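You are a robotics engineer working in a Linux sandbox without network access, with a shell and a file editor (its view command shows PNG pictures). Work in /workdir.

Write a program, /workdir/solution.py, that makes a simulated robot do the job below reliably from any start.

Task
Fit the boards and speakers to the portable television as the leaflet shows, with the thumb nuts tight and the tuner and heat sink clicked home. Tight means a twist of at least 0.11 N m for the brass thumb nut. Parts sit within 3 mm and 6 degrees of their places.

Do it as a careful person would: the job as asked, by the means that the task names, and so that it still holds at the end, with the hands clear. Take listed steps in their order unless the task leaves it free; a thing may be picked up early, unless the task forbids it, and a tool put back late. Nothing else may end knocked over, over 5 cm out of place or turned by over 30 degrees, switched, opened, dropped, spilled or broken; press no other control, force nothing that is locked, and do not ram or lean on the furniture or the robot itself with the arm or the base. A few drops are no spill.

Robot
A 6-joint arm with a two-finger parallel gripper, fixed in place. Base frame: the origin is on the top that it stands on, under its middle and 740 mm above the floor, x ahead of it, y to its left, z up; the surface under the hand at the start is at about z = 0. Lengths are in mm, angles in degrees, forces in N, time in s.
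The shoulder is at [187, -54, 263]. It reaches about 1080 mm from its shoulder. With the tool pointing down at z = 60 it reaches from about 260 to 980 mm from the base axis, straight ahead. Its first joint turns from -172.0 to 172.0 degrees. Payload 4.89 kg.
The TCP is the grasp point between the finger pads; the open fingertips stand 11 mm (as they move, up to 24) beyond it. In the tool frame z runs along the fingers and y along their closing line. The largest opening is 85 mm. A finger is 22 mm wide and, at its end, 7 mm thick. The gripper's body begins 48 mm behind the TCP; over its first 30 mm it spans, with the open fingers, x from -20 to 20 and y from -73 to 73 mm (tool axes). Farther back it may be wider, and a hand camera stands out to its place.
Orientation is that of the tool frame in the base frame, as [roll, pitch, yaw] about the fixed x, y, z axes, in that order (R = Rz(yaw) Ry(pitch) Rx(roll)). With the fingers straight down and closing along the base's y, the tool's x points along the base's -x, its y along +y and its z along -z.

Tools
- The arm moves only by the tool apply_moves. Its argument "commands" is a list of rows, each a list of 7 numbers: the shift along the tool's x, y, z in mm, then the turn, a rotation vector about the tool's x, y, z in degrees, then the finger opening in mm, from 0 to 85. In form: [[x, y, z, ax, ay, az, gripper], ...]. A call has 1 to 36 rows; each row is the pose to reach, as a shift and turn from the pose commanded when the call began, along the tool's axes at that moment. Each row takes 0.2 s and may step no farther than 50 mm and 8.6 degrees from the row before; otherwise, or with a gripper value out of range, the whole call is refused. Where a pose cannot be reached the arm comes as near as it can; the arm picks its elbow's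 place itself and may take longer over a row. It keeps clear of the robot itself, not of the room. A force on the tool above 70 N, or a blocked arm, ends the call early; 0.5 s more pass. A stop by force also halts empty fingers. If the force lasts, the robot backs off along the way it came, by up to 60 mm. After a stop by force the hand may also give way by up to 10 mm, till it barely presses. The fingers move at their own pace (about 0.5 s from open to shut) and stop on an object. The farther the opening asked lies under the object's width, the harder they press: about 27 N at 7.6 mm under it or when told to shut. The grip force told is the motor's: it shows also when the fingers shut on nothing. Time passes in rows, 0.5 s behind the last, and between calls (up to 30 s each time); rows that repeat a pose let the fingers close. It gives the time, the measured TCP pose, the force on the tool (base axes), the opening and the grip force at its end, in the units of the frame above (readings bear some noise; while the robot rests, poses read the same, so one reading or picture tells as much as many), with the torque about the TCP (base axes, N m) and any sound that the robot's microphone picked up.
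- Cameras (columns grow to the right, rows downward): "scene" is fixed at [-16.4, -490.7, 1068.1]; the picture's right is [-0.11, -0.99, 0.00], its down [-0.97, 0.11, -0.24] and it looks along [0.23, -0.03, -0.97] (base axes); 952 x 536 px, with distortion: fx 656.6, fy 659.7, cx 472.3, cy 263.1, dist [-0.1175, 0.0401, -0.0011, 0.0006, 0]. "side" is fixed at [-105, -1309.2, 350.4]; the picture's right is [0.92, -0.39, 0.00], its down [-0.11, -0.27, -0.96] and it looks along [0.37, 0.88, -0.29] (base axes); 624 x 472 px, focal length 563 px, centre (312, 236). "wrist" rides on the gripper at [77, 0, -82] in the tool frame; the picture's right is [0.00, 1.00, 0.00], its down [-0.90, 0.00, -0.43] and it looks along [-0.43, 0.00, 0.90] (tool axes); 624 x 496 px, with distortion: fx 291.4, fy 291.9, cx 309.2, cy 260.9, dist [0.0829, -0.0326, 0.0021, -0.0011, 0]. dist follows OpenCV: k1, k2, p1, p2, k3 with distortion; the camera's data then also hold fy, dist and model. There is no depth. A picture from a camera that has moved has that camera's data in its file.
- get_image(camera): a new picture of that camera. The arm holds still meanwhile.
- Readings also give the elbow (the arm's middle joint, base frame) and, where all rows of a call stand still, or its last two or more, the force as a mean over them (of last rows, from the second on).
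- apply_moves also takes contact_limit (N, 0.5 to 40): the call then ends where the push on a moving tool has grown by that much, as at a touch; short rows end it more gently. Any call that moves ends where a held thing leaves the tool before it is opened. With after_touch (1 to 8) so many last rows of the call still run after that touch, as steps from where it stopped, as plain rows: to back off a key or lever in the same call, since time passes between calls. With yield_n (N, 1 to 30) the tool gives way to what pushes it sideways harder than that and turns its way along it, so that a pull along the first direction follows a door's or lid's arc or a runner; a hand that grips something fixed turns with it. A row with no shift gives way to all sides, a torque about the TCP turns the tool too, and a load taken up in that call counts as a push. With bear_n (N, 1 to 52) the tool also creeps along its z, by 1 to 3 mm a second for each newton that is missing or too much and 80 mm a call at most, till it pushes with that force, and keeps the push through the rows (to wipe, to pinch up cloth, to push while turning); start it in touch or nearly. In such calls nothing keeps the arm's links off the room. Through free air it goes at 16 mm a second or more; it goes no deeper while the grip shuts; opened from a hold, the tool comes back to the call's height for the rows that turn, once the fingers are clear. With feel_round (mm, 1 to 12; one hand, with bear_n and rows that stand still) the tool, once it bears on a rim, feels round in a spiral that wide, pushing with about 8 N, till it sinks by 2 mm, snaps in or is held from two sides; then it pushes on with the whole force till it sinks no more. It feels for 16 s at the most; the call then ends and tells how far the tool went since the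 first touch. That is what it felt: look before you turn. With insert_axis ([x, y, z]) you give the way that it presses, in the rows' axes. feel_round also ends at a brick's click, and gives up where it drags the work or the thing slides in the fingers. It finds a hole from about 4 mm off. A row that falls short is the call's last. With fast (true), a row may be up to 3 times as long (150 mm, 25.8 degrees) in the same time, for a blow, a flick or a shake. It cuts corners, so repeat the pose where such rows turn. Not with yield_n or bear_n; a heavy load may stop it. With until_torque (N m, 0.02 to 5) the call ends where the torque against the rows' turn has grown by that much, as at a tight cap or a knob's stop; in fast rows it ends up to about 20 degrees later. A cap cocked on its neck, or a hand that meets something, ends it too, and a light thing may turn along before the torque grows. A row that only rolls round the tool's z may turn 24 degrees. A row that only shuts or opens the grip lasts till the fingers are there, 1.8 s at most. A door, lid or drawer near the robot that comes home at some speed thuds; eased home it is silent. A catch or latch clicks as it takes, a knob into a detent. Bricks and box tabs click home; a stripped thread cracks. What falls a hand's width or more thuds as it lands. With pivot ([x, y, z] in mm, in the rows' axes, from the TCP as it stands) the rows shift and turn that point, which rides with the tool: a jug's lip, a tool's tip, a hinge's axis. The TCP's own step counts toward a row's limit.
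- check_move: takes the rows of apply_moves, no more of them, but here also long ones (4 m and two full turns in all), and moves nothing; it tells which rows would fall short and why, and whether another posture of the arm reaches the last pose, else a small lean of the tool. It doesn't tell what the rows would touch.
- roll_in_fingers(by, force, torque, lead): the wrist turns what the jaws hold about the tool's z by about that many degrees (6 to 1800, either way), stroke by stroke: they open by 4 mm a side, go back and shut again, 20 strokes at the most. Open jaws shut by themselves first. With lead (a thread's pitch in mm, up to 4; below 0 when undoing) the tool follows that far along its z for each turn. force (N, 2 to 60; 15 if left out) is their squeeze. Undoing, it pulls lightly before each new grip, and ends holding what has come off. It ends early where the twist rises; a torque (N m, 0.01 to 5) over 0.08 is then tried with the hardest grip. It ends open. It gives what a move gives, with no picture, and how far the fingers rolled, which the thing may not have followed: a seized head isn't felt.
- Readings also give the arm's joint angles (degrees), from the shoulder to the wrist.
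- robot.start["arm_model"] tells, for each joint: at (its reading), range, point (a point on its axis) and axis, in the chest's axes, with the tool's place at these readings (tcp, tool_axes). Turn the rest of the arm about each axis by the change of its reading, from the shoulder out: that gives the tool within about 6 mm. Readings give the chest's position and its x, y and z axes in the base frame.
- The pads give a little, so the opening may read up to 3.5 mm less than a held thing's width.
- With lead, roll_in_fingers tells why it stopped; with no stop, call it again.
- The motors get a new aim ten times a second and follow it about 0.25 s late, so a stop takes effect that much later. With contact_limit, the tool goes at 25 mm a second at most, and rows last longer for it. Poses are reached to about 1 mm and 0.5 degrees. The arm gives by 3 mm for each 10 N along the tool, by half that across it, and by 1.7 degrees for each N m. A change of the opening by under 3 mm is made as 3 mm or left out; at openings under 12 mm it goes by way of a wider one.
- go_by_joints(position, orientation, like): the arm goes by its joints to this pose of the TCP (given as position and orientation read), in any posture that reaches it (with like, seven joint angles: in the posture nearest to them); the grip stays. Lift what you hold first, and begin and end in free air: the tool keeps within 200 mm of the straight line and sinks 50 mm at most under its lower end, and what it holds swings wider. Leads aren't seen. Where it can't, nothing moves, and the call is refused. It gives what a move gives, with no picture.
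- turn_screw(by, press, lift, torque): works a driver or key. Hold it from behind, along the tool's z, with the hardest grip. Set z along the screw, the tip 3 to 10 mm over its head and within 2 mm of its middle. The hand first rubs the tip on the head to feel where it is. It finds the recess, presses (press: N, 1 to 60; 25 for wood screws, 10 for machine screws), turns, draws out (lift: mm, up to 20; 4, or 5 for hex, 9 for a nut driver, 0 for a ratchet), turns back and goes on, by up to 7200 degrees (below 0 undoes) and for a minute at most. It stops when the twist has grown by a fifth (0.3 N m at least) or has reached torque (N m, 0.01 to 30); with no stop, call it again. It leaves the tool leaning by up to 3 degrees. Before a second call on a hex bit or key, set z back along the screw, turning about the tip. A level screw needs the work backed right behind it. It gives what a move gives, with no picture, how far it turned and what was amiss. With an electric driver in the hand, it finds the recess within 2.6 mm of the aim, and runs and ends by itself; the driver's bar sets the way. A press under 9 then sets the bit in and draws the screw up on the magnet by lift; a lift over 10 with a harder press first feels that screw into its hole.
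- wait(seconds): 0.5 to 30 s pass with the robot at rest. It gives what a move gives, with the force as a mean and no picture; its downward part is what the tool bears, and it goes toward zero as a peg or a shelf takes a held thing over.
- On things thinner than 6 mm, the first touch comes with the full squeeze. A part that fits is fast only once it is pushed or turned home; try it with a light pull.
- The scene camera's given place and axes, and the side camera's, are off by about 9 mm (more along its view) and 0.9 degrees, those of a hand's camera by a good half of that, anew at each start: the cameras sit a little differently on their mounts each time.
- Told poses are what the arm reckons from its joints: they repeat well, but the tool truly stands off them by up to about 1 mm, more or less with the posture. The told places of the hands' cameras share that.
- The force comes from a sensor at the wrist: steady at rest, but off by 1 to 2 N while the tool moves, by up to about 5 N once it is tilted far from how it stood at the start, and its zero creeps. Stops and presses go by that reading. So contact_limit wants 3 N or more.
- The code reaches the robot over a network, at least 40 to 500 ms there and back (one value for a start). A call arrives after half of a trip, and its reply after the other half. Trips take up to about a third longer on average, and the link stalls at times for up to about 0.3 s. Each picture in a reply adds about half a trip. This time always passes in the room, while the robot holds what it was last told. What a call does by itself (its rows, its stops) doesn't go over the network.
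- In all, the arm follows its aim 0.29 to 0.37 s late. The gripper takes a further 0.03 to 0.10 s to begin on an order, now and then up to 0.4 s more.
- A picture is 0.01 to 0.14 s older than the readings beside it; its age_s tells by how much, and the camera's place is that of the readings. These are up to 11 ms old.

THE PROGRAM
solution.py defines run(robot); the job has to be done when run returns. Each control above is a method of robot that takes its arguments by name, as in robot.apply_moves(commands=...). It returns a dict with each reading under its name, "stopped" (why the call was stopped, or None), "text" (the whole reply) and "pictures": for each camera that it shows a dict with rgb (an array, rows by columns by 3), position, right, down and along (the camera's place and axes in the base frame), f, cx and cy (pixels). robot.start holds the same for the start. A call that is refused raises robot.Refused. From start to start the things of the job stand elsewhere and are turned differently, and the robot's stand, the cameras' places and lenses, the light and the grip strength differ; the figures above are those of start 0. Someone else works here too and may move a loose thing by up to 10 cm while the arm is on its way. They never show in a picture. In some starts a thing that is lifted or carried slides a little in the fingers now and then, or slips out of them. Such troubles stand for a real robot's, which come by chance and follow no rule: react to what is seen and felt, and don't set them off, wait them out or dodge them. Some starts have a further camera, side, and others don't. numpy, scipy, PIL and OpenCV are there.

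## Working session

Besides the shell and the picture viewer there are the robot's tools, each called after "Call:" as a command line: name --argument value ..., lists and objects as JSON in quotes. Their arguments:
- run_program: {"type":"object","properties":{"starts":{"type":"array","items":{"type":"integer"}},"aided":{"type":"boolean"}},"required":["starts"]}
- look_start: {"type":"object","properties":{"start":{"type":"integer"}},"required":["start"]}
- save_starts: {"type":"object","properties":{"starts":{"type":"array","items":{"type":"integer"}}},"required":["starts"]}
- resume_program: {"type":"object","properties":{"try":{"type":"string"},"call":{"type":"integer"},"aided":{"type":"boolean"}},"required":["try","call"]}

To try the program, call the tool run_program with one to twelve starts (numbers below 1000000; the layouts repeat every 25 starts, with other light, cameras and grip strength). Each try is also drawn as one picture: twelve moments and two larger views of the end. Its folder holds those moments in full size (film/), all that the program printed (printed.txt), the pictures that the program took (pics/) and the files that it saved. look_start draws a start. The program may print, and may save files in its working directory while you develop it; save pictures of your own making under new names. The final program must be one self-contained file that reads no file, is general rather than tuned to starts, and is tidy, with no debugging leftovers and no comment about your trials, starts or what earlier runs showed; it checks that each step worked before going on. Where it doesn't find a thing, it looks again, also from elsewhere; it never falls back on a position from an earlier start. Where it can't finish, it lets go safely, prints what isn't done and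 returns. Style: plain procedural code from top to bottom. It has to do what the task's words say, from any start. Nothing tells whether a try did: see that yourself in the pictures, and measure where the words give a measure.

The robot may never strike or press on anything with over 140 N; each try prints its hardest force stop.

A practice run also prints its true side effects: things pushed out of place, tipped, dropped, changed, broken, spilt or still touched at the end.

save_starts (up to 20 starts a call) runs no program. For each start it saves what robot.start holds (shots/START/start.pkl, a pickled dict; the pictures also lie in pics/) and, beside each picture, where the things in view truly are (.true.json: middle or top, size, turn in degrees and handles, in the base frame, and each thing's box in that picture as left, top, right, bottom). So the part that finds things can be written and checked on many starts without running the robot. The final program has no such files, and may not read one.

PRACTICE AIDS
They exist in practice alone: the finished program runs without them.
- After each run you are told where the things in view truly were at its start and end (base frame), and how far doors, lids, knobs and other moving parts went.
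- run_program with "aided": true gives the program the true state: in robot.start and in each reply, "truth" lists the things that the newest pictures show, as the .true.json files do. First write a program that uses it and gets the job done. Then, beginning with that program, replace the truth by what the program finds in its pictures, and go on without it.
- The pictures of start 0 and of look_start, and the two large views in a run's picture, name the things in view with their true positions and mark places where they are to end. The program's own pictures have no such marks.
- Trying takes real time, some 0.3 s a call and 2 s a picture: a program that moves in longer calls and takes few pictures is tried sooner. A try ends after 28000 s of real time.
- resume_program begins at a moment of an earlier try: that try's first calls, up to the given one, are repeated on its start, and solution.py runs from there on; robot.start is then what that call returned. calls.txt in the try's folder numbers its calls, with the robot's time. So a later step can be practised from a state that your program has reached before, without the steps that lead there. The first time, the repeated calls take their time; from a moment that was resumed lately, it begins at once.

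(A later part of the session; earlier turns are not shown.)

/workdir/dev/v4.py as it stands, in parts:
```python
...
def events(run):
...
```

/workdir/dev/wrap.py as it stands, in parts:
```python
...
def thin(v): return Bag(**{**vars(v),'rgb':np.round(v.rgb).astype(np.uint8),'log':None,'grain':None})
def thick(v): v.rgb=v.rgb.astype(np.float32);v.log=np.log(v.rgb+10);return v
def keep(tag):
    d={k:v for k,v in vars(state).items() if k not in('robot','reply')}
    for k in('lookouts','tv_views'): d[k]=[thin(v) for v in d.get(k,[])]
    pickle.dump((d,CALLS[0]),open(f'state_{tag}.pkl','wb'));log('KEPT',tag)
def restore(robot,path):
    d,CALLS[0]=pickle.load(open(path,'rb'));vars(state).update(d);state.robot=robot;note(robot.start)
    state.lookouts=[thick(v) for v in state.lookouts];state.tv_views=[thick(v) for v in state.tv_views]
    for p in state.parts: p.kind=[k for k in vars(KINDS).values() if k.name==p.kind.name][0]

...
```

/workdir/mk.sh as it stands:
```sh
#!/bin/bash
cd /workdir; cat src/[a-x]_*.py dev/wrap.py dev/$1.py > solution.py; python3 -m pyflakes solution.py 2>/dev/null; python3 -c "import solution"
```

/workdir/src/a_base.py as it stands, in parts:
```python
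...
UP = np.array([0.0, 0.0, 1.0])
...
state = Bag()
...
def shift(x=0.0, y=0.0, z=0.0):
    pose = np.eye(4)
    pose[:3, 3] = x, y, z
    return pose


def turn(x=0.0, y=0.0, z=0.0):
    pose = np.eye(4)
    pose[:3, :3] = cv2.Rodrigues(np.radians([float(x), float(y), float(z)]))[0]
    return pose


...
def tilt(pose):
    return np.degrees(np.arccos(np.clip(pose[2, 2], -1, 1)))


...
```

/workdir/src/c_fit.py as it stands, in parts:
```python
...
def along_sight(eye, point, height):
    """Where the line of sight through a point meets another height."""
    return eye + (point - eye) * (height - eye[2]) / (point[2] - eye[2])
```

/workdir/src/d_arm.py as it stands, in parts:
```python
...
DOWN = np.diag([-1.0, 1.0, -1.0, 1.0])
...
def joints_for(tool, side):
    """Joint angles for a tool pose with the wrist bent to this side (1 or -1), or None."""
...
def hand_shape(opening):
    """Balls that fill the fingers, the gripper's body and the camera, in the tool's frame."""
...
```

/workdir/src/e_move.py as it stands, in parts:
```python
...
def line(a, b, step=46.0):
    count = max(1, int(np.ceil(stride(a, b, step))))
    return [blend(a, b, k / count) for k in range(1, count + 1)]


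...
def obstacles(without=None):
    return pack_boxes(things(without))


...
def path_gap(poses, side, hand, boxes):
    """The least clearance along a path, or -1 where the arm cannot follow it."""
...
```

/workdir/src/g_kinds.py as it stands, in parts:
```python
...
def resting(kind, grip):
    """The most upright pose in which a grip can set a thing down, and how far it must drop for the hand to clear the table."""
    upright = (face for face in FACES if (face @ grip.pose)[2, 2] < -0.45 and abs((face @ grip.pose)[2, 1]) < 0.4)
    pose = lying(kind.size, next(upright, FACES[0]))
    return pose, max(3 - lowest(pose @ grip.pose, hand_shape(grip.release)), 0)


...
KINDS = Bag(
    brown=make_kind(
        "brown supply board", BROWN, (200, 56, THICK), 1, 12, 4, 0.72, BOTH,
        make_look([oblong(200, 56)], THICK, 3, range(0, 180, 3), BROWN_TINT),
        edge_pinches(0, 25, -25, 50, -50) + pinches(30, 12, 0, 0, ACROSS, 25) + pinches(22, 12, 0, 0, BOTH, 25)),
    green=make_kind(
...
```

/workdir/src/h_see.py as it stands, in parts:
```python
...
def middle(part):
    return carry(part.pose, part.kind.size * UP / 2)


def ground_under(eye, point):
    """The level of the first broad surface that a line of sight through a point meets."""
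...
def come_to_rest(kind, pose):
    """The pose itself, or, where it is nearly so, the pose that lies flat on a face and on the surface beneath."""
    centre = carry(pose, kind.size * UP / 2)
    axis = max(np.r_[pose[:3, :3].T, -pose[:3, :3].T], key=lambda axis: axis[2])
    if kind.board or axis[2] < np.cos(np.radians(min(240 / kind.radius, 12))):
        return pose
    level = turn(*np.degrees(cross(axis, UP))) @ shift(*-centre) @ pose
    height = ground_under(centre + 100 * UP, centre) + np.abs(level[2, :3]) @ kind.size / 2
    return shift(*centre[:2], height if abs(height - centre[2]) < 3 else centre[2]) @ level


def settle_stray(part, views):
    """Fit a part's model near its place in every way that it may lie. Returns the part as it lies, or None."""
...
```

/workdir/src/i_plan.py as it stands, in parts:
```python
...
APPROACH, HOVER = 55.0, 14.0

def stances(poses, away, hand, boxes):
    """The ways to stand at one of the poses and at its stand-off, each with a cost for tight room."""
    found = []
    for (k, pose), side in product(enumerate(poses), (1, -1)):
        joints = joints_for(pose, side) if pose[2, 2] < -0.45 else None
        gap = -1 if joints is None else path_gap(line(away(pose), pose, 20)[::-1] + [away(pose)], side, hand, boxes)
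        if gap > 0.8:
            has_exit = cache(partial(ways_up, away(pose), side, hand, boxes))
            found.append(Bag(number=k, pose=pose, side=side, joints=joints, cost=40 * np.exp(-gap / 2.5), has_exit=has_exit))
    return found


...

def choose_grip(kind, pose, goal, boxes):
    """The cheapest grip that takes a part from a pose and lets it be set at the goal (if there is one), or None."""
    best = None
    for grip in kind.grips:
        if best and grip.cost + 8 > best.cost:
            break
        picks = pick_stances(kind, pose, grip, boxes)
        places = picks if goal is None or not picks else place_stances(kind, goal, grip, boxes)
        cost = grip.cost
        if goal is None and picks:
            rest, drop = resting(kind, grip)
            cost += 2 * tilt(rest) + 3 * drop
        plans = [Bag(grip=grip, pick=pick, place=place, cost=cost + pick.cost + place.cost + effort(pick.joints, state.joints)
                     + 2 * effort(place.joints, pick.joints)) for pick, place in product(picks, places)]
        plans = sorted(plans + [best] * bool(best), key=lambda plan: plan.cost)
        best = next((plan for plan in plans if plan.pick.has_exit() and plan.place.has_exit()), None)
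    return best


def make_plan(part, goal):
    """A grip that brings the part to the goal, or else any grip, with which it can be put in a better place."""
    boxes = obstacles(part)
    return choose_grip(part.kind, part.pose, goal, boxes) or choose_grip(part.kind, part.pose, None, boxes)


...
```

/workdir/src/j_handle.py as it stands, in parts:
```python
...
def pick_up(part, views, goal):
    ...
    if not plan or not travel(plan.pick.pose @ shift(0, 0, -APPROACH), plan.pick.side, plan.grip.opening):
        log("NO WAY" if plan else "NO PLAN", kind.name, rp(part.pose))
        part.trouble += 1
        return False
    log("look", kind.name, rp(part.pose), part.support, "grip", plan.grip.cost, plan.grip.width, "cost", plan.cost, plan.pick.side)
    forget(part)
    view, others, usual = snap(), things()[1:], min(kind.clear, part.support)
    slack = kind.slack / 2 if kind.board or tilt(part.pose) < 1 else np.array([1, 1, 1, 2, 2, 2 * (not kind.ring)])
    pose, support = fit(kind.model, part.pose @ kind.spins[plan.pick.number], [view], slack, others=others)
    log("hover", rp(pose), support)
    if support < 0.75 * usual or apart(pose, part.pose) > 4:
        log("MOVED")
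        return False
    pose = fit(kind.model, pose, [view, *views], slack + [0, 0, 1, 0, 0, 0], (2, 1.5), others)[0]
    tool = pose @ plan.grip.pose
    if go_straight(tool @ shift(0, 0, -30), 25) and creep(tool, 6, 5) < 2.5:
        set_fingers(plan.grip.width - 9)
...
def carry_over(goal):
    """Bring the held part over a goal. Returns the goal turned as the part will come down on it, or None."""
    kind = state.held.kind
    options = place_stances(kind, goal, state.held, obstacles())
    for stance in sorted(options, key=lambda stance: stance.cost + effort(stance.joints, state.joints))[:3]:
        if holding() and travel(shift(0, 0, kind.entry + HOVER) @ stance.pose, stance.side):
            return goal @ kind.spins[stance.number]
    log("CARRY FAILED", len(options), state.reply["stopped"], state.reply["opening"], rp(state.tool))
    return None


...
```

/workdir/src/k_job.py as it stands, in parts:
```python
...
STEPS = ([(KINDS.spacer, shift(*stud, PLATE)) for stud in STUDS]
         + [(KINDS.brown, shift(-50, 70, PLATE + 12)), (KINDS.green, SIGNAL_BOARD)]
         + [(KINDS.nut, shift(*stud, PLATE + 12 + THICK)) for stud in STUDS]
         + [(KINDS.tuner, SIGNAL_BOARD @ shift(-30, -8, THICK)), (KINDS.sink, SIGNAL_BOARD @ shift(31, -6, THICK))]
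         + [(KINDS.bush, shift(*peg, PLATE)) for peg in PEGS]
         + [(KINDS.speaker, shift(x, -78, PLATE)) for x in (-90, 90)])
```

```bash
cd /workdir && python3 - <<'EOF'
s=open('/workdir/dev/wrap.py').read()
s=s.replace("""d[k]=[thin(v) for v in d.get(k,[])]
""","""d[k]=[thin(v) for v in d.get(k,[])]
    if tag: d['lookouts']=None
""")
s=s.replace("    state.lookouts=[thick(v) for v in state.lookouts];","    state.lookouts=[thick(v) for v in pickle.load(open(os.path.dirname(path)+'/state_0.pkl','rb'))[0]['lookouts']];")
open('/workdir/dev/wrap.py','w').write(s)
EOF
./mk.sh m5; cd dev; cat > w5.py <<'EOF'
from dv import *
import time
E=pickle.load(open('/tmp/events.pkl','rb'))
K={k.name:k for k in vars(KINDS).values()}
log=lambda *a:None
for n in map(int,sys.argv[1:]):
    e=E[n];kind=K[e['kind']]
    state.fixtures=e['fixtures'];state.white=e['white'];state.parts=[Bag(kind=K[k],pose=p) for k,p in e['parts']];state.tv=state.fixtures[2][1]
    state.joints=joints_for(state.tv@shift(0,0,200)@DOWN@turn(z=1),1)
    eye=e['views'][0].eye[:3,3];pt=e['at']+[.1*kind.radius+2,-2,0];pt=along_sight(eye,pt,ground_under(eye,pt)+kind.size[2]/2)
    t0=time.time();p=settle_stray(Bag(kind=kind,pose=shift(*pt-kind.size*UP/2),eye=eye,trouble=0),e['views'][1:]);t1=time.time()
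    if not p: print(n,kind.name,'NONE');continue
    goal=state.tv@[pl for k,pl in STEPS if k is kind][0];direct=choose_grip(kind,p.pose,goal,obstacles());plan=direct or make_plan(p,goal)
    print(n,kind.name.split()[-1],e['tl'],'->',round(tilt(p.pose)),np.round(middle(p)-e['at']),f'{t1-t0:.0f}s','direct' if direct else 'aside',plan and (round(plan.cost),plan.grip.width,round(180-tilt(plan.pick.pose)),round(tilt(resting(kind,plan.grip)[0])),round(resting(kind,plan.grip)[1])),f'{time.time()-t1:.0f}s',flush=True)
EOF
(python3 w5.py 0 1 2 3 4 5 6 7 8 9 10 11 12 13 > /tmp/a.txt 2>&1 &  python3 w5.py 14 15 16 17 19 20 21 22 23 24 26 > /tmp/b.txt 2>&1; wait); cat /tmp/a.txt /tmp/b.txt
```

```text
stray slim speaker [(0, 0.53), (180, 0.43), (180, 0.4), (6, 0.32), (176, 0.3), (6, 0.28), (16, 0.28)] [ 236.68 -579.5    34.   -117.91    0.  ] 0.5911183102375459
0 speaker 0 -> 0 [-0.  1.  0.] 11s direct (18, 34, 12, 0, 0) 0s
stray brass thumb nut [(90, 0.31), (90, 0.28), (180, 0.25), (0, 0.24), (180, 0.24), (90, 0.24), (180, 0.23)] [ 260.37 -783.11    9.7   104.3    90.  ] 0.5811096260364071
1 nut 90 -> 90 [0. 1. 1.] 1s aside (286, np.float64(19.4), 25, 90, 0) 23s
stray brass thumb nut [(0, 0.43), (0, 0.43), (0, 0.33), (47, 0.31), (47, 0.31), (45, 0.3), (131, 0.29)] [ 315.5  -505.11   34.      0.      0.  ] 0.6421151190357411
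2 nut 0 -> 0 [-0.  1.  0.] 1s direct (2, 19.4, 0, 0, 0) 1s
stray blue bush [(0, 0.56), (0, 0.55), (34, 0.39), (40, 0.36), (43, 0.34), (0, 0.33), (90, 0.31)] [ 169.56 -394.6    34.      0.      0.  ] 0.8247862588970781
3 bush 0 -> 0 [-0.  0.  0.] 1s direct (9, 15, 0, 0, 1) 0s
stray blue bush [(90, 0.4), (45, 0.33), (90, 0.33), (0, 0.32), (90, 0.31), (49, 0.31), (49, 0.29)] [ 114.7  -542.2     7.5  -149.69   90.  ] 0.6825985973442764
4 bush 90 -> 90 [-1.  0.  1.] 1s aside (132, np.float64(15.0), 47, 0, 9) 54s
stray white spacer [(0, 0.57), (0, 0.57), (0, 0.47), (33, 0.41), (39, 0.35), (49, 0.34), (90, 0.28)] [ 273.45 -547.42   34.     -0.      0.  ] 0.8493889433354039
5 spacer 180 -> 0 [-1.  1.  0.] 1s aside None 13s
stray white spacer [(90, 0.46), (90, 0.46), (90, 0.39), (0, 0.38), (0, 0.37), (42, 0.33), (43, 0.32)] [ 285.17 -669.43    6.5    87.88   90.  ] 0.8126620849565396
6 spacer 90 -> 90 [-0.  1.  1.] 1s aside (124, np.float64(13.0), 33, 0, 10) 49s
stray slim speaker [(91, 0.48), (90, 0.44), (90, 0.41), (86, 0.35), (180, 0.35), (174, 0.35), (171, 0.33)] [ 348.68 -622.99   13.39   24.64   91.47] 0.5831955884373601
7 speaker 90 -> 91 [ 2. -1. -4.] 14s direct (149, np.float64(74.0), 47, 0, 1) 1s
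stray brass thumb nut [(142, 0.42), (40, 0.39), (39, 0.39), (138, 0.39), (40, 0.38), (135, 0.37), (0, 0.33)] [ 468.37 -512.6    18.21  165.13  142.47] 0.5808532065220765
8 nut 144 -> 142 [ 1. -1.  1.] 1s aside (290, np.float64(19.4), 8, 90, 4) 48s
stray brass thumb nut [(90, 0.38), (90, 0.35), (44, 0.3), (135, 0.29), (180, 0.28), (132, 0.28), (180, 0.28)] [ 450.08 -493.8     9.7    29.35   90.  ] 0.7347917029010287
9 nut 90 -> 90 [ 0. -0.  1.] 1s aside (350, np.float64(14.000000000000002), 0, 90, 0) 23s
stray blue bush [(45, 0.45), (46, 0.44), (43, 0.42), (0, 0.42), (0, 0.42), (0, 0.41), (90, 0.26)] [ 391.55 -581.54   13.27  105.     44.94] 0.7429246551271624
10 bush 49 -> 45 [ 1. -0. -2.] 0s aside (154, np.float64(15.0), 10, 0, 9) 12s
stray blue bush [(0, 0.55), (0, 0.54), (36, 0.4), (38, 0.39), (0, 0.39), (40, 0.36), (90, 0.2)] [ 175.01 -512.79    0.     -0.      0.01] 0.7719299227951032
11 bush 180 -> 0 [-1.  0.  0.] 0s direct (18, 15, 12, 0, 0) 1s
stray white spacer [(90, 0.44), (90, 0.43), (0, 0.4), (90, 0.39), (0, 0.38), (0, 0.32), (45, 0.3)] [ 276.1  -629.13    6.5   116.55   90.  ] 0.9011917716317703
12 spacer 90 -> 90 [-1. -1.  1.] 0s aside (275, np.float64(12.0), 10, 90, 0) 23s
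stray white spacer [(90, 0.38), (0, 0.33), (0, 0.32), (90, 0.29), (90, 0.29), (41, 0.27), (45, 0.26)] [ 331.29 -456.17   40.5    16.58   90.  ] 0.7025219833441679
13 spacer 90 -> 90 [-0. -0.  1.] 0s aside (120, np.float64(13.0), 45, 0, 8) 56s
stray white spacer [(0, 0.53), (0, 0.53), (0, 0.35), (35, 0.35), (46, 0.33), (49, 0.32), (90, 0.23)] [ 283.84 -454.69   34.     -0.      0.  ] 0.7721288967792845
14 spacer 0 -> 0 [-0.  0.  0.] 1s direct (8, 13, 0, 0, 1) 0s
stray green signal board [(0, 0.73), (0, 0.73), (0, 0.73), (10, 0.41), (7, 0.37), (14, 0.35), (8, 0.35)] [ 337.1  -280.1    33.41  -51.9     0.18] 0.8706958961877421
15 board 0 -> 0 [ 0. -0. -7.] 15s direct (45, 17.5, 0, 0, 0) 0s
stray slim speaker [(0, 0.58), (0, 0.58), (0, 0.58), (180, 0.51), (180, 0.51), (180, 0.51), (6, 0.44)] [ 683.01 -350.82   34.     -2.31    0.  ] 0.659153019807165
16 speaker 0 -> 0 [1. 0. 0.] 15s direct (13, 34, 0, 0, 0) 0s
stray white spacer [(0, 0.54), (0, 0.54), (0, 0.43), (34, 0.39), (35, 0.38), (36, 0.37), (90, 0.27)] [ 708.87 -221.46   34.      0.      0.  ] 0.8617574214346845
17 spacer 0 -> 0 [-0.  1.  0.] 0s direct (9, 13, 0, 0, 1) 0s
stray white spacer [(0, 0.54), (0, 0.54), (0, 0.35), (39, 0.35), (37, 0.35), (40, 0.34), (90, 0.24)] [ 658.1  -226.39   34.      0.      0.  ] 0.8472109830791735
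19 spacer 0 -> 0 [0. 1. 0.] 1s direct (13, 13, 0, 0, 1) 0s
stray slim speaker [(90, 0.42), (86, 0.41), (96, 0.39), (90, 0.37), (90, 0.35), (90, 0.33), (90, 0.21)] [ 390.65 -185.55   13.64  110.66   90.  ] 0.45999865879285873
20 speaker 90 -> 90 [-1. -0. -3.] 11s aside (272, np.float64(24.000000000000004), 0, 90, 0) 7s
stray slim speaker [(90, 0.43), (90, 0.42), (90, 0.37), (92, 0.37), (95, 0.36), (90, 0.34), (175, 0.27)] [ 265.28 -640.73   17.    133.98   90.  ] 0.6147633963620316
21 speaker 90 -> 90 [-0. -0. -7.] 15s direct (66, 74, 54, 0, 0) 0s
stray brass thumb nut [(0, 0.47), (0, 0.46), (0, 0.32), (46, 0.31), (50, 0.31), (46, 0.3), (135, 0.29)] [ 359.21 -405.01   34.      0.      0.01] 0.7728423196246815
22 nut 0 -> 0 [ 0. -0.  0.] 1s direct (2, 19.4, 0, 0, 0) 1s
stray blue bush [(0, 0.56), (0, 0.56), (0, 0.38), (46, 0.37), (50, 0.36), (47, 0.35), (90, 0.21)] [ 202.58 -506.14   34.     -0.      0.  ] 0.9067983399575452
23 bush 0 -> 0 [ 1. -0.  0.] 1s direct (18, 15, 12, 0, 0) 1s
stray blue bush [(0, 0.54), (0, 0.53), (0, 0.35), (43, 0.35), (51, 0.33), (53, 0.32), (90, 0.18)] [ 164.91 -647.79    0.     -0.      0.  ] 0.8204672778172928
24 bush 180 -> 0 [-0.  0.  0.] 1s direct (18, 15, 12, 0, 0) 1s
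stray white spacer [(90, 0.42), (90, 0.41), (0, 0.33), (90, 0.33), (47, 0.31), (0, 0.3), (47, 0.3)] [ 246.45 -453.71   40.5  -104.85   90.  ] 0.7479579455057977
26 spacer 90 -> 90 [-0.  0.  1.] 1s aside (120, np.float64(13.0), 45, 0, 8) 64s
```

```bash
cd /workdir && python3 - <<'EOF'
def sub(path, old, new):
    s=open(path).read()
    assert old in s,(path,old)
    open(path,'w').write(s.replace(old,new))
sub('src/h_see.py',"height if abs(height - centre[2]) < 3 else centre[2]","height if centre[2] < height + 3 else centre[2]")
s=open('src/i_plan.py').read()
a=s.index('def stances');b=s.index('def choose_grip')
s=s[:a]+'''def stances(kind, pose, grip, away, hand, boxes):
    """The ways to stand at a part's pose with a grip and at the stand-off from it, each with a cost for tight room."""
    found = []
    for spin, side in product(kind.spins[::12] if kind.ring and tilt(pose) > 20 else kind.spins, (1, -1)):
        tool = pose @ spin @ grip.pose
        joints = joints_for(tool, side) if tool[2, 2] < -0.45 else None
        gap = -1 if joints is None else path_gap(line(away(tool), tool, 20)[::-1] + [away(tool)], side, hand, boxes)
        if gap > 0.8:
            has_exit = cache(partial(ways_up, away(tool), side, hand, boxes))
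            found.append(Bag(spin=spin, pose=tool, side=side, joints=joints, cost=40 * np.exp(-gap / 2.5), has_exit=has_exit))
    return found


def pick_stances(kind, pose, grip, boxes):
    hand = np.r_[hand_shape(grip.opening), hand_shape(grip.width + 2)]
    return stances(kind, pose, grip, lambda tool: tool @ shift(0, 0, -APPROACH), hand, boxes)


def place_stances(kind, goal, grip, boxes):
    return stances(kind, goal, grip, lambda tool: shift(0, 0, kind.entry + HOVER) @ tool, hand_shape(grip.release), boxes)


'''+s[b:]
open('src/i_plan.py','w').write(s)
sub('src/j_handle.py',"kind.spins[plan.pick.number]","plan.pick.spin")
sub('src/j_handle.py',"kind.spins[stance.number]","stance.spin")
EOF
./mk.sh m5; cd dev;  python3 w5.py 1 4 6 9 13 | grep -v stray
```

```text
1 nut 90 -> 90 [0. 1. 1.] 1s aside (297, np.float64(14.000000000000002), 33, 90, 0) 4s
4 bush 90 -> 90 [-1.  0.  1.] 1s aside (254, np.float64(15.0), 0, 90, 0) 11s
6 spacer 90 -> 90 [-0.  1.  1.] 1s aside (124, np.float64(13.0), 33, 0, 10) 9s
9 nut 90 -> 90 [ 0. -0.  1.] 2s aside None 5s
13 spacer 90 -> 90 [-0. -0.  1.] 1s aside (120, np.float64(13.0), 45, 0, 8) 15s
```

Call:
run_program --starts '[275,276,281,287]' --aided true

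```text
start 275: the program ran to its end; ended at 1764 s after 675 calls; force stops 0; side effects: none; picture: runs/021_start275/film.png
truly, at the start (base frame, mm): white spacer middle [198.0, -813.0, 6.0], turned -177.0 degrees; blue bush middle [41.0, -798.0, 5.0], turned 176.0 degrees; white spacer middle [145.0, -792.0, 6.0], turned -52.0 degrees; blue bush middle [64.0, -655.0, 5.0], turned -121.0 degrees; white spacer middle [173.0, -682.0, 6.0], turned -92.0 degrees; blue bush middle [73.0, -570.0, 5.0], turned 80.0 degrees; white spacer middle [104.0, -631.0, 6.0], turned -170.0 degrees; blue bush middle [108.0, -876.0, 5.0], turned -144.0 degrees; slim speaker middle [411.0, -191.0, 12.0], turned 164.0 degrees; slim speaker middle [316.0, -737.0, 12.0], turned 166.0 degrees; brown supply board middle [232.0, -180.0, 28.0], turned 0.0 degrees; green signal board middle [232.0, -90.0, 23.0], turned 0.0 degrees; brass thumb nut middle [324.0, -799.0, 7.0], turned -24.0 degrees; brass thumb nut middle [280.0, -801.0, 7.0], turned -101.0 degrees; brass thumb nut middle [239.0, -671.0, 7.0], turned -133.0 degrees; brass thumb nut middle [383.0, -846.0, 7.0], turned -92.0 degrees
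truly, at the end (base frame, mm): white spacer middle [265.0, -578.0, 40.0], turned -142.0 degrees; blue bush middle [189.0, -480.0, 39.0], turned -168.0 degrees; white spacer middle [265.0, -402.0, 40.0], turned 23.0 degrees; blue bush middle [189.0, -400.0, 39.0], turned -71.0 degrees; white spacer middle [337.0, -478.0, 40.0], turned -91.0 degrees; blue bush middle [189.0, -300.0, 39.0], turned 122.0 degrees; white spacer middle [337.0, -302.0, 40.0], turned -124.0 degrees; blue bush middle [189.0, -580.0, 39.0], turned -81.0 degrees; slim speaker middle [190.0, -350.0, 47.0], turned 90.0 degrees; slim speaker middle [189.0, -530.0, 47.0], turned 90.0 degrees; brown supply board middle [337.0, -390.0, 58.0], turned -90.0 degrees; green signal board middle [266.0, -490.0, 53.0], turned -90.0 degrees; brass thumb nut middle [337.0, -478.0, 54.0], turned -94.0 degrees; brass thumb nut middle [265.0, -402.0, 54.0], turned -50.0 degrees; brass thumb nut middle [337.0, -302.0, 55.0], turned -170.0 degrees; brass thumb nut middle [265.0, -578.0, 54.0], turned -54.0 degrees
ALL DONE

start 276: the program ran to its end; ended at 1021 s after 427 calls; force stops 3, the hardest at 70 N; side effects: none; picture: runs/021_start276/film.png
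truly, at the start (base frame, mm): white spacer middle [439.0, -286.0, 6.0], turned 89.0 degrees; blue bush middle [627.0, -261.0, 5.0], turned -102.0 degrees; white spacer middle [763.0, -471.0, 6.0], turned 19.0 degrees; blue bush middle [442.0, -346.0, 5.0], turned -175.0 degrees; white spacer middle [660.0, -295.0, 6.0], turned 11.0 degrees; blue bush middle [636.0, -503.0, 5.0], turned -163.0 degrees; white spacer middle [486.0, -305.0, 6.0], turned -39.0 degrees; blue bush middle [574.0, -290.0, 5.0], turned -131.0 degrees; slim speaker middle [372.0, 327.0, 12.0], turned -61.0 degrees; slim speaker middle [792.0, -183.0, 12.0], turned -44.0 degrees; brown supply board middle [291.0, 107.0, 28.0], turned 45.0 degrees; green signal board middle [228.0, 171.0, 23.0], turned 45.0 degrees; brass thumb nut middle [848.0, -81.0, 7.0], turned 82.0 degrees; brass thumb nut middle [695.0, -241.0, 7.0], turned 95.0 degrees; brass thumb nut middle [636.0, -208.0, 7.0], turned -78.0 degrees; brass thumb nut middle [689.0, -172.0, 7.0], turned 131.0 degrees
truly, at the end (base frame, mm): white spacer middle [451.0, 96.0, 40.0], turned 176.0 degrees; blue bush middle [627.0, -261.0, 5.0], turned -102.0 degrees; white spacer middle [596.0, -151.0, 40.0], turned -26.0 degrees; blue bush middle [442.0, -346.0, 5.0], turned -175.0 degrees; white spacer middle [576.0, -29.0, 40.0], turned 27.0 degrees; blue bush middle [636.0, -503.0, 5.0], turned -163.0 degrees; white spacer middle [472.0, -26.0, 40.0], turned -26.0 degrees; blue bush middle [574.0, -290.0, 5.0], turned -131.0 degrees; slim speaker middle [372.0, 327.0, 12.0], turned -61.0 degrees; slim speaker middle [792.0, -183.0, 12.0], turned -44.0 degrees; brown supply board middle [514.0, 33.0, 58.0], turned -45.0 degrees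; green signal board middle [534.0, -89.0, 53.0], turned -45.0 degrees; brass thumb nut middle [848.0, -81.0, 7.0], turned 82.0 degrees; brass thumb nut middle [695.0, -241.0, 7.0], turned 95.0 degrees; brass thumb nut middle [452.0, 95.0, 54.0], turned -43.0 degrees; brass thumb nut middle [689.0, -172.0, 7.0], turned 131.0 degrees
FAILED 6 brass thumb nut

start 281: the program ran to its end; ended at 2139 s after 731 calls; force stops 1, the hardest at 70 N; side effects: none; picture: runs/021_start281/film.png
truly, at the start (base frame, mm): white spacer middle [259.0, -815.0, 6.0], turned 58.0 degrees; blue bush middle [139.0, -557.0, 5.0], turned 76.0 degrees; white spacer middle [98.0, -592.0, 6.0], turned -72.0 degrees; blue bush middle [104.0, -775.0, 5.0], turned -103.0 degrees; white spacer middle [247.0, -657.0, 6.0], turned 15.0 degrees; blue bush middle [97.0, -628.0, 5.0], turned -60.0 degrees; white spacer middle [236.0, -615.0, 6.0], turned 133.0 degrees; blue bush middle [266.0, -693.0, 5.0], turned 119.0 degrees; slim speaker middle [422.0, 56.0, 12.0], turned -139.0 degrees; slim speaker middle [399.0, -678.0, 12.0], turned -108.0 degrees; brown supply board middle [282.0, -130.0, 28.0], turned 0.0 degrees; green signal board middle [282.0, -40.0, 23.0], turned 0.0 degrees; brass thumb nut middle [405.0, -776.0, 7.0], turned -57.0 degrees; brass thumb nut middle [315.0, -842.0, 7.0], turned -151.0 degrees; brass thumb nut middle [479.0, -652.0, 7.0], turned -25.0 degrees; brass thumb nut middle [506.0, -695.0, 7.0], turned 44.0 degrees
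truly, at the end (base frame, mm): white spacer middle [315.0, -528.0, 40.0], turned 33.0 degrees; blue bush middle [239.0, -250.0, 39.0], turned 119.0 degrees; white spacer middle [315.0, -352.0, 40.0], turned -39.0 degrees; blue bush middle [239.0, -530.0, 39.0], turned -60.0 degrees; white spacer middle [387.0, -428.0, 40.0], turned 17.0 degrees; blue bush middle [239.0, -350.0, 39.0], turned -60.0 degrees; white spacer middle [387.0, -252.0, 40.0], turned 132.0 degrees; blue bush middle [239.0, -430.0, 39.0], turned 147.0 degrees; slim speaker middle [239.0, -299.0, 47.0], turned 90.0 degrees; slim speaker middle [239.0, -481.0, 47.0], turned -90.0 degrees; brown supply board middle [387.0, -340.0, 58.0], turned -90.0 degrees; green signal board middle [315.0, -439.0, 53.0], turned -90.0 degrees; brass thumb nut middle [315.0, -352.0, 54.0], turned -7.0 degrees; brass thumb nut middle [315.0, -528.0, 54.0], turned -148.0 degrees; brass thumb nut middle [387.0, -252.0, 54.0], turned -97.0 degrees; brass thumb nut middle [387.0, -428.0, 54.0], turned -22.0 degrees
ALL DONE

start 287: the program ran to its end; ended at 2271 s after 711 calls; force stops 0; side effects: none; picture: runs/021_start287/film.png
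truly, at the start (base frame, mm): white spacer middle [516.0, -119.0, 6.0], turned 106.0 degrees; blue bush middle [300.0, -264.0, 5.0], turned 167.0 degrees; white spacer middle [441.0, -75.0, 6.0], turned 141.0 degrees; blue bush middle [608.0, -65.0, 5.0], turned 162.0 degrees; white spacer middle [604.0, -139.0, 6.0], turned 79.0 degrees; blue bush middle [529.0, -78.0, 5.0], turned 72.0 degrees; white spacer middle [483.0, -248.0, 6.0], turned 26.0 degrees; blue bush middle [469.0, -141.0, 5.0], turned -161.0 degrees; slim speaker middle [993.0, -448.0, 12.0], turned -144.0 degrees; slim speaker middle [405.0, -432.0, 12.0], turned 176.0 degrees; brown supply board middle [970.0, -282.0, 28.0], turned -90.0 degrees; green signal board middle [1060.0, -282.0, 23.0], turned -90.0 degrees; brass thumb nut middle [330.0, -326.0, 7.0], turned 118.0 degrees; brass thumb nut middle [438.0, -498.0, 7.0], turned -15.0 degrees; brass thumb nut middle [314.0, -371.0, 7.0], turned 128.0 degrees; brass thumb nut middle [376.0, -365.0, 7.0], turned -115.0 degrees
truly, at the end (base frame, mm): white spacer middle [748.0, -316.0, 40.0], turned 145.0 degrees; blue bush middle [570.0, -239.0, 39.0], turned -131.0 degrees; white spacer middle [572.0, -315.0, 40.0], turned 141.0 degrees; blue bush middle [850.0, -239.0, 39.0], turned 99.0 degrees; white spacer middle [849.0, -388.0, 40.0], turned 139.0 degrees; blue bush middle [750.0, -239.0, 39.0], turned 71.0 degrees; white spacer middle [673.0, -387.0, 40.0], turned -3.0 degrees; blue bush middle [670.0, -239.0, 39.0], turned 170.0 degrees; slim speaker middle [993.0, -448.0, 12.0], turned -144.0 degrees; slim speaker middle [405.0, -432.0, 12.0], turned 176.0 degrees; brown supply board middle [761.0, -388.0, 58.0], turned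 -180.0 degrees; green signal board middle [660.0, -315.0, 53.0], turned 180.0 degrees; brass thumb nut middle [748.0, -315.0, 55.0], turned 78.0 degrees; brass thumb nut middle [848.0, -387.0, 54.0], turned 46.0 degrees; brass thumb nut middle [572.0, -315.0, 54.0], turned 139.0 degrees; brass thumb nut middle [672.0, -387.0, 55.0], turned -150.0 degrees
FAILED 16 slim speaker
```

```bash
cd /workdir/runs; grep -n "  ! \|SLIP\|MISSED\|MOVED\|NOT S\|NO PLAN\|NO WAY\|BLOCKED\|PUT ASIDE\|CARRY\|suspect\|stray\|felt\|SHORT" 021_start275/log.txt 021_start281/log.txt | cut -c10-230 | head -50; echo; sed -n '/KEPT 6/,$p' 021_start276/log.txt | cut -c1-200 | head -50
```

```text
275/log.txt:52:[119 184] BLOCKED 21.94
275/log.txt:53:[120 184]   ! apply_moves stopped in row 3: it sank and bears again, or is held from two sides; the commanded pose is now the measured one None [ 264. -578.   60.]
275/log.txt:54:[120 192] felt [ -0.38   0.37 -22.6 ] [2.2, -0.5, 0.3] stopped in row 3: it sank and bears again, or is held from two sides; the commanded pose is now the measured one
275/log.txt:72:[162 256] MISSED
275/log.txt:74:[176 279] stray green signal board [(1, 0.73), (1, 0.73), (0, 0.72), (0, 0.72), (0, 0.72), (0, 0.72), (0, 0.72)] [231.85 -90.73  14.7   -0.68   0.62] 0.9
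275/log.txt:90:[213 364]   ! apply_moves stopped in row 7: the held thing left the tool; the commanded pose is now the measured one None [ 250. -655.  117.]
275/log.txt:91:[213 367] CARRY FAILED 46 stopped in row 7: the held thing left the tool; the commanded pose is now the measured one 10.8 [ 250.5 -655.3  117.2  138.6  168.2]
275/log.txt:92:[213 367] SLIP [ 250.5 -655.3  117.2  138.6  168.2]
275/log.txt:94:[219 376] suspect brass thumb nut [ 192.21 -180.31   11.  ] 0.92
275/log.txt:95:[225 385] stray brass thumb nut [(143, 0.25), (136, 0.23), (136, 0.2), (45, 0.18), (45, 0.14), (44, 0.14), (90, 0.08)] [ 175.75 -176.16   21.71  179.96  142.67] 0.48
275/log.txt:100:[232 403] MISSED
275/log.txt:102:[240 416] suspect brass thumb nut [ 245.97 -476.04   54.6 ] 0.55
275/log.txt:103:[246 427] stray brass thumb nut [(90, 0.17), (49, 0.15), (90, 0.14), (90, 0.14), (48, 0.14), (44, 0.13), (139, 0.12)] [ 230.1  -468.83   63.54    1.03   90.  ] 0.35
275/log.txt:104:[246 427] NOT SEEN brass thumb nut
275/log.txt:106:[249 437] suspect brass thumb nut [ 306.21 -456.04   41.  ] 0.71
275/log.txt:107:[255 448] stray brass thumb nut [(90, 0.15), (90, 0.11), (140, 0.1), (137, 0.09), (43, 0.09), (42, 0.09), (44, 0.09)] [ 293.04 -459.53   43.7  -179.33   90.01] 0.37
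275/log.txt:108:[255 448] NOT SEEN brass thumb nut
275/log.txt:110:[258 459] suspect brass thumb nut [ 350.36 -585.51   41.  ] 0.61
275/log.txt:111:[264 472] stray brass thumb nut [(90, 0.29), (90, 0.28), (136, 0.23), (90, 0.19), (43, 0.17), (43, 0.16), (134, 0.13)] [ 348.78 -582.2    43.71  -90.05   90.03] 0.54
275/log.txt:116:[272 494] MISSED
275/log.txt:117:[280 504] stray brass thumb nut [(0, 0.48), (136, 0.35), (46, 0.33), (140, 0.33), (180, 0.32), (180, 0.31), (133, 0.3)] [ 238.72 -671.73    0.     -0.      0.  ] 0.84
275/log.txt:123:[290 523]   ! apply_moves stopped in row 26: the held thing left the tool; the commanded pose is now the measured one None [ 305. -485.  142.]
275/log.txt:124:[290 529] CARRY FAILED 45 stopped in row 26: the held thing left the tool; the commanded pose is now the measured one 10.8 [ 304.6 -485.1  142.2   44.8  169.5]
275/log.txt:125:[290 529] SLIP [ 304.6 -485.1  142.2   44.8  169.5]
275/log.txt:127:[293 534] suspect brass thumb nut [ 321.04 -507.34   41.  ] 1.09
275/log.txt:128:[299 546] stray brass thumb nut [(180, 0.47), (0, 0.44), (180, 0.28), (0, 0.28), (137, 0.27), (45, 0.27), (37, 0.26)] [ 330.84 -506.7    48.   -180.    180.  ] 0.73
275/log.txt:134:[308 578] CARRY FAILED 0 None 18.8 [ 331.2 -514.9   73.2  -89.6  146.9]
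275/log.txt:137:[312 590] PUT ASIDE [  22.49 -523.88    9.34  -45.33   90.13] 6.18
275/log.txt:138:[322 613] stray brass thumb nut [(0, 0.46), (43, 0.29), (41, 0.28), (131, 0.27), (43, 0.27), (131, 0.25), (180, 0.24)] [  15.75 -528.33    0.     -0.      0.  ] 0.83
275/log.txt:150:[343 767]   ! roll_in_fingers the twist at the wrist rose to the torque asked for None [ 337. -302.   77.]
275/log.txt:154:[355 816] stray brass thumb nut [(0, 0.45), (54, 0.37), (135, 0.33), (180, 0.32), (137, 0.31), (135, 0.3), (0, 0.3)] [ 324.39 -799.12    0.      0.      0.  ] 0.86
275/log.txt:166:[379 980]   ! roll_in_fingers the twist at the wrist rose to the torque asked for None [ 337. -478.   77.]
275/log.txt:170:[391 1026] stray brass thumb nut [(0, 0.46), (180, 0.36), (42, 0.35), (139, 0.35), (140, 0.34), (140, 0.34), (43, 0.33)] [ 280.67 -800.8     0.      0.      0.  ] 0.85
275/log.txt:182:[412 1181]   ! roll_in_fingers the twist at the wrist rose to the torque asked for None [ 265. -402.   77.]
275/log.txt:186:[425 1227] stray brass thumb nut [(35, 0.31), (35, 0.29), (47, 0.24), (90, 0.22), (145, 0.21), (141, 0.19), (138, 0.19)] [ 383.4  -841.9     5.33  -90.2    35.3 ] 0.58
275/log.txt:191:[432 1240] MISSED
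275/log.txt:193:[444 1264] stray brass thumb nut [(0, 0.48), (0, 0.48), (50, 0.39), (49, 0.39), (0, 0.37), (41, 0.37), (136, 0.35)] [ 383.27 -847.09    0.      0.      0.  ] 0.88
275/log.txt:205:[465 1421]   ! roll_in_fingers the twist at the wrist rose to the torque asked for None [ 265. -578.   78.]
275/log.txt:217:[488 1483]   ! apply_moves stopped in row 21: the force on the tool changed by as much as was asked; the commanded pose now lies on the row's line, as far along as the tool got snap [ 259. -460.   76.]
275/log.txt:229:[512 1517]   ! apply_moves None snap [ 260. -521.   78.]
275/log.txt:251:[557 1584] BLOCKED 7.42
275/log.txt:252:[558 1584]   ! apply_moves stopped in row 3: it sank and bears again, or is held from two sides; the commanded pose is now the measured one None [ 190. -400.   58.]
275/log.txt:253:[558 1592] felt [ 1.11 -0.5  -9.6 ] [0.3, -1.3, 0.6] stopped in row 3: it sank and bears again, or is held from two sides; the commanded pose is now the measured one
275/log.txt:261:[577 1611]   ! apply_moves stopped in row 14: the held thing left the tool; the commanded pose is now the measured one thud [ 120. -675.  113.]
275/log.txt:262:[577 1615] CARRY FAILED 46 stopped in row 14: the held thing left the tool; the commanded pose is now the measured one 5.5 [ 120.4  -675.4   113.   -152.6   179.68]
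275/log.txt:263:[577 1615] SLIP [ 120.4  -675.4   113.   -152.6   179.68]
275/log.txt:265:[587 1635] stray blue bush [(0, 0.54), (45, 0.33), (0, 0.32), (47, 0.32), (46, 0.31), (90, 0.25), (90, 0.25)] [ 102.24 -709.34    0.     -0.      0.  ] 0.9
275/log.txt:276:[612 1673] stray blue bush [(0, 0.55), (0, 0.34), (47, 0.32), (48, 0.31), (48, 0.31), (90, 0.25), (90, 0.23)] [ 108.59 -876.33    0.      0.      0.  ] 0.86
281/log.txt:38:[91 149] MISSED
281/log.txt:40:[102 166] stray white spacer [(0, 0.57), (0, 0.38), (42, 0.35), (42, 0.34), (45, 0.33), (90, 0.32), (90, 0.32)] [ 108.91 -524.3     0.     -0.      0.  ] 0.92

[191 358] KEPT 6
[196 368] look brass thumb nut [ 636.19 -208.36    0.      0.      0.  ] 0.83 grip 0.0 19.4 cost 3.27 1
[197 368] hover [ 635.88 -208.57    0.    -45.      0.  ] 0.9
[199 372] creep [-0.13  0.57  0.2 ] [-0.5, 0.0, 0.6]  None
[201 373] grip 19.5 22.4 [-0.7, -0.2, 0.9] [-0.12  0.29  0.    0.    0.    0.  ] 0.85
[202 376] creep [0.17 0.37 0.1 ] [-0.4, 0.4, -0.1]  None
[205 384] hand [ 0.12 -0.01  0.11 -0.    0.07 -0.  ] 0.75 19.5
[205 384] tv [-1.92  0.22  0.4  -0.05 -0.02 -0.01] 0.86
[207 388] creep [ 0.62 -0.13  5.7 ] [-1.5, 0.5, 0.8] stopped in row 7: the force on None
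[212 395] creep [ 0.31 -0.3   0.3 ] [-0.3, 0.6, 2.2]  None
[213 456] rolled 1070.0 None None -3.1 149.9
[214 516] rolled 900.0 None None -5.9 149.9
[215 516]   ! roll_in_fingers the twist at the wrist rose to the torque asked for None [450.  95.  78.]
[215 548] rolled 204.0 the twist at the wrist rose to the torque asked for None -6.2 11.8
[218 551] seat [-0.01 -0.26 -2.4   0.71 -0.07  0.  ] 0.38 2.56
[218 551] NOT SEATED
[224 558] stray brass thumb nut [(0, 0.42), (180, 0.31), (140, 0.28), (141, 0.27), (142, 0.26), (180, 0.26), (48, 0.25)] [450.91  95.1   47.6   -0.     0.  ] 0.8
[227 573] creep [ 0.01 -0.    0.3 ] [0.0, 0.1, 1.3]  None
[228 573]   ! roll_in_fingers the force on the tool passed its limit at 70 N (the readings are from after the stop); the commanded pose is now the measured one None [453.  96.  85.]
[228 574] rolled 0.0 the force on the tool passed its limit at 70 N (the readings are from after the stop); the commanded pose is now the measured one None 1.7 -35.1
[229 574]   ! roll_in_fingers the grip shut on nothing None [453.  96.  85.]
[229 576] rolled 0.0 the grip shut on nothing None 1.7 -35.1
[230 576]   ! roll_in_fingers the jaws are shut, and hold nothing None [453.  96.  85.]
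[230 578] rolled 0.0 the jaws are shut, and hold nothing None 1.7 -35.1
[232 581] NOT SEATED
[238 588] stray brass thumb nut [(0, 0.44), (0, 0.32), (180, 0.31), (140, 0.29), (42, 0.28), (42, 0.28), (139, 0.27)] [450.99  95.11  47.6   -0.     0.  ] 0.78
[241 601] creep [0.31 0.8  0.  ] [-0.6, 0.8, 0.5]  None
[242 601]   ! roll_in_fingers the jaws are shut, and hold nothing None [452.  96.  86.]
[242 604] rolled 0.0 the jaws are shut, and hold nothing None 2.0 39.8
[243 604]   ! roll_in_fingers the jaws are shut, and hold nothing None [452.  96.  86.]
[243 606] rolled 0.0 the jaws are shut, and hold nothing None 2.0 39.8
[244 606]   ! roll_in_fingers the jaws are shut, and hold nothing None [452.  96.  86.]
[244 608] rolled 0.0 the jaws are shut, and hold nothing None 2.0 39.8
[246 612] NOT SEATED
[252 618] stray brass thumb nut [(0, 0.42), (180, 0.31), (143, 0.3), (0, 0.3), (140, 0.29), (44, 0.29), (45, 0.29)] [450.98  95.19  47.6    0.     0.  ] 0.76
[255 631] creep [0.31 0.2  0.3 ] [0.6, -0.7, 0.1]  None
[256 631]   ! roll_in_fingers the jaws are shut, and hold nothing None [452.  96.  86.]
[256 634] rolled 0.0 the jaws are shut, and hold nothing None 1.9 -34.9
[257 634]   ! roll_in_fingers the jaws are shut, and hold nothing None [452.  96.  86.]
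[257 636] rolled 0.0 the jaws are shut, and hold nothing None 1.9 -34.9
[258 636]   ! roll_in_fingers the jaws are shut, and hold nothing None [452.  96.  86.]
[258 639] rolled 0.0 the jaws are shut, and hold nothing None 1.9 -34.9
[260 642] NOT SEATED
[266 648] stray brass thumb nut [(0, 0.43), (180, 0.31), (140, 0.29), (42, 0.28), (0, 0.28), (43, 0.27), (44, 0.27)] [450.81  95.31  47.6    0.     0.  ] 0.79
[269 662] creep [-0.19 -0.3  -0.3 ] [-0.2, 0.3, 0.7]  None
[270 662]   ! roll_in_fingers the jaws are shut, and hold nothing None [453.  96.  86.]
[270 664] rolled 0.0 the jaws are shut, and hold nothing None 1.9 39.9
[271 664]   ! roll_in_fingers the jaws are shut, and hold nothing None [453.  96.  86.]
[271 667] rolled 0.0 the jaws are shut, and hold nothing None 1.9 39.9
[272 667]   ! roll_in_fingers the jaws are shut, and hold nothing None [453.  96.  86.]
```

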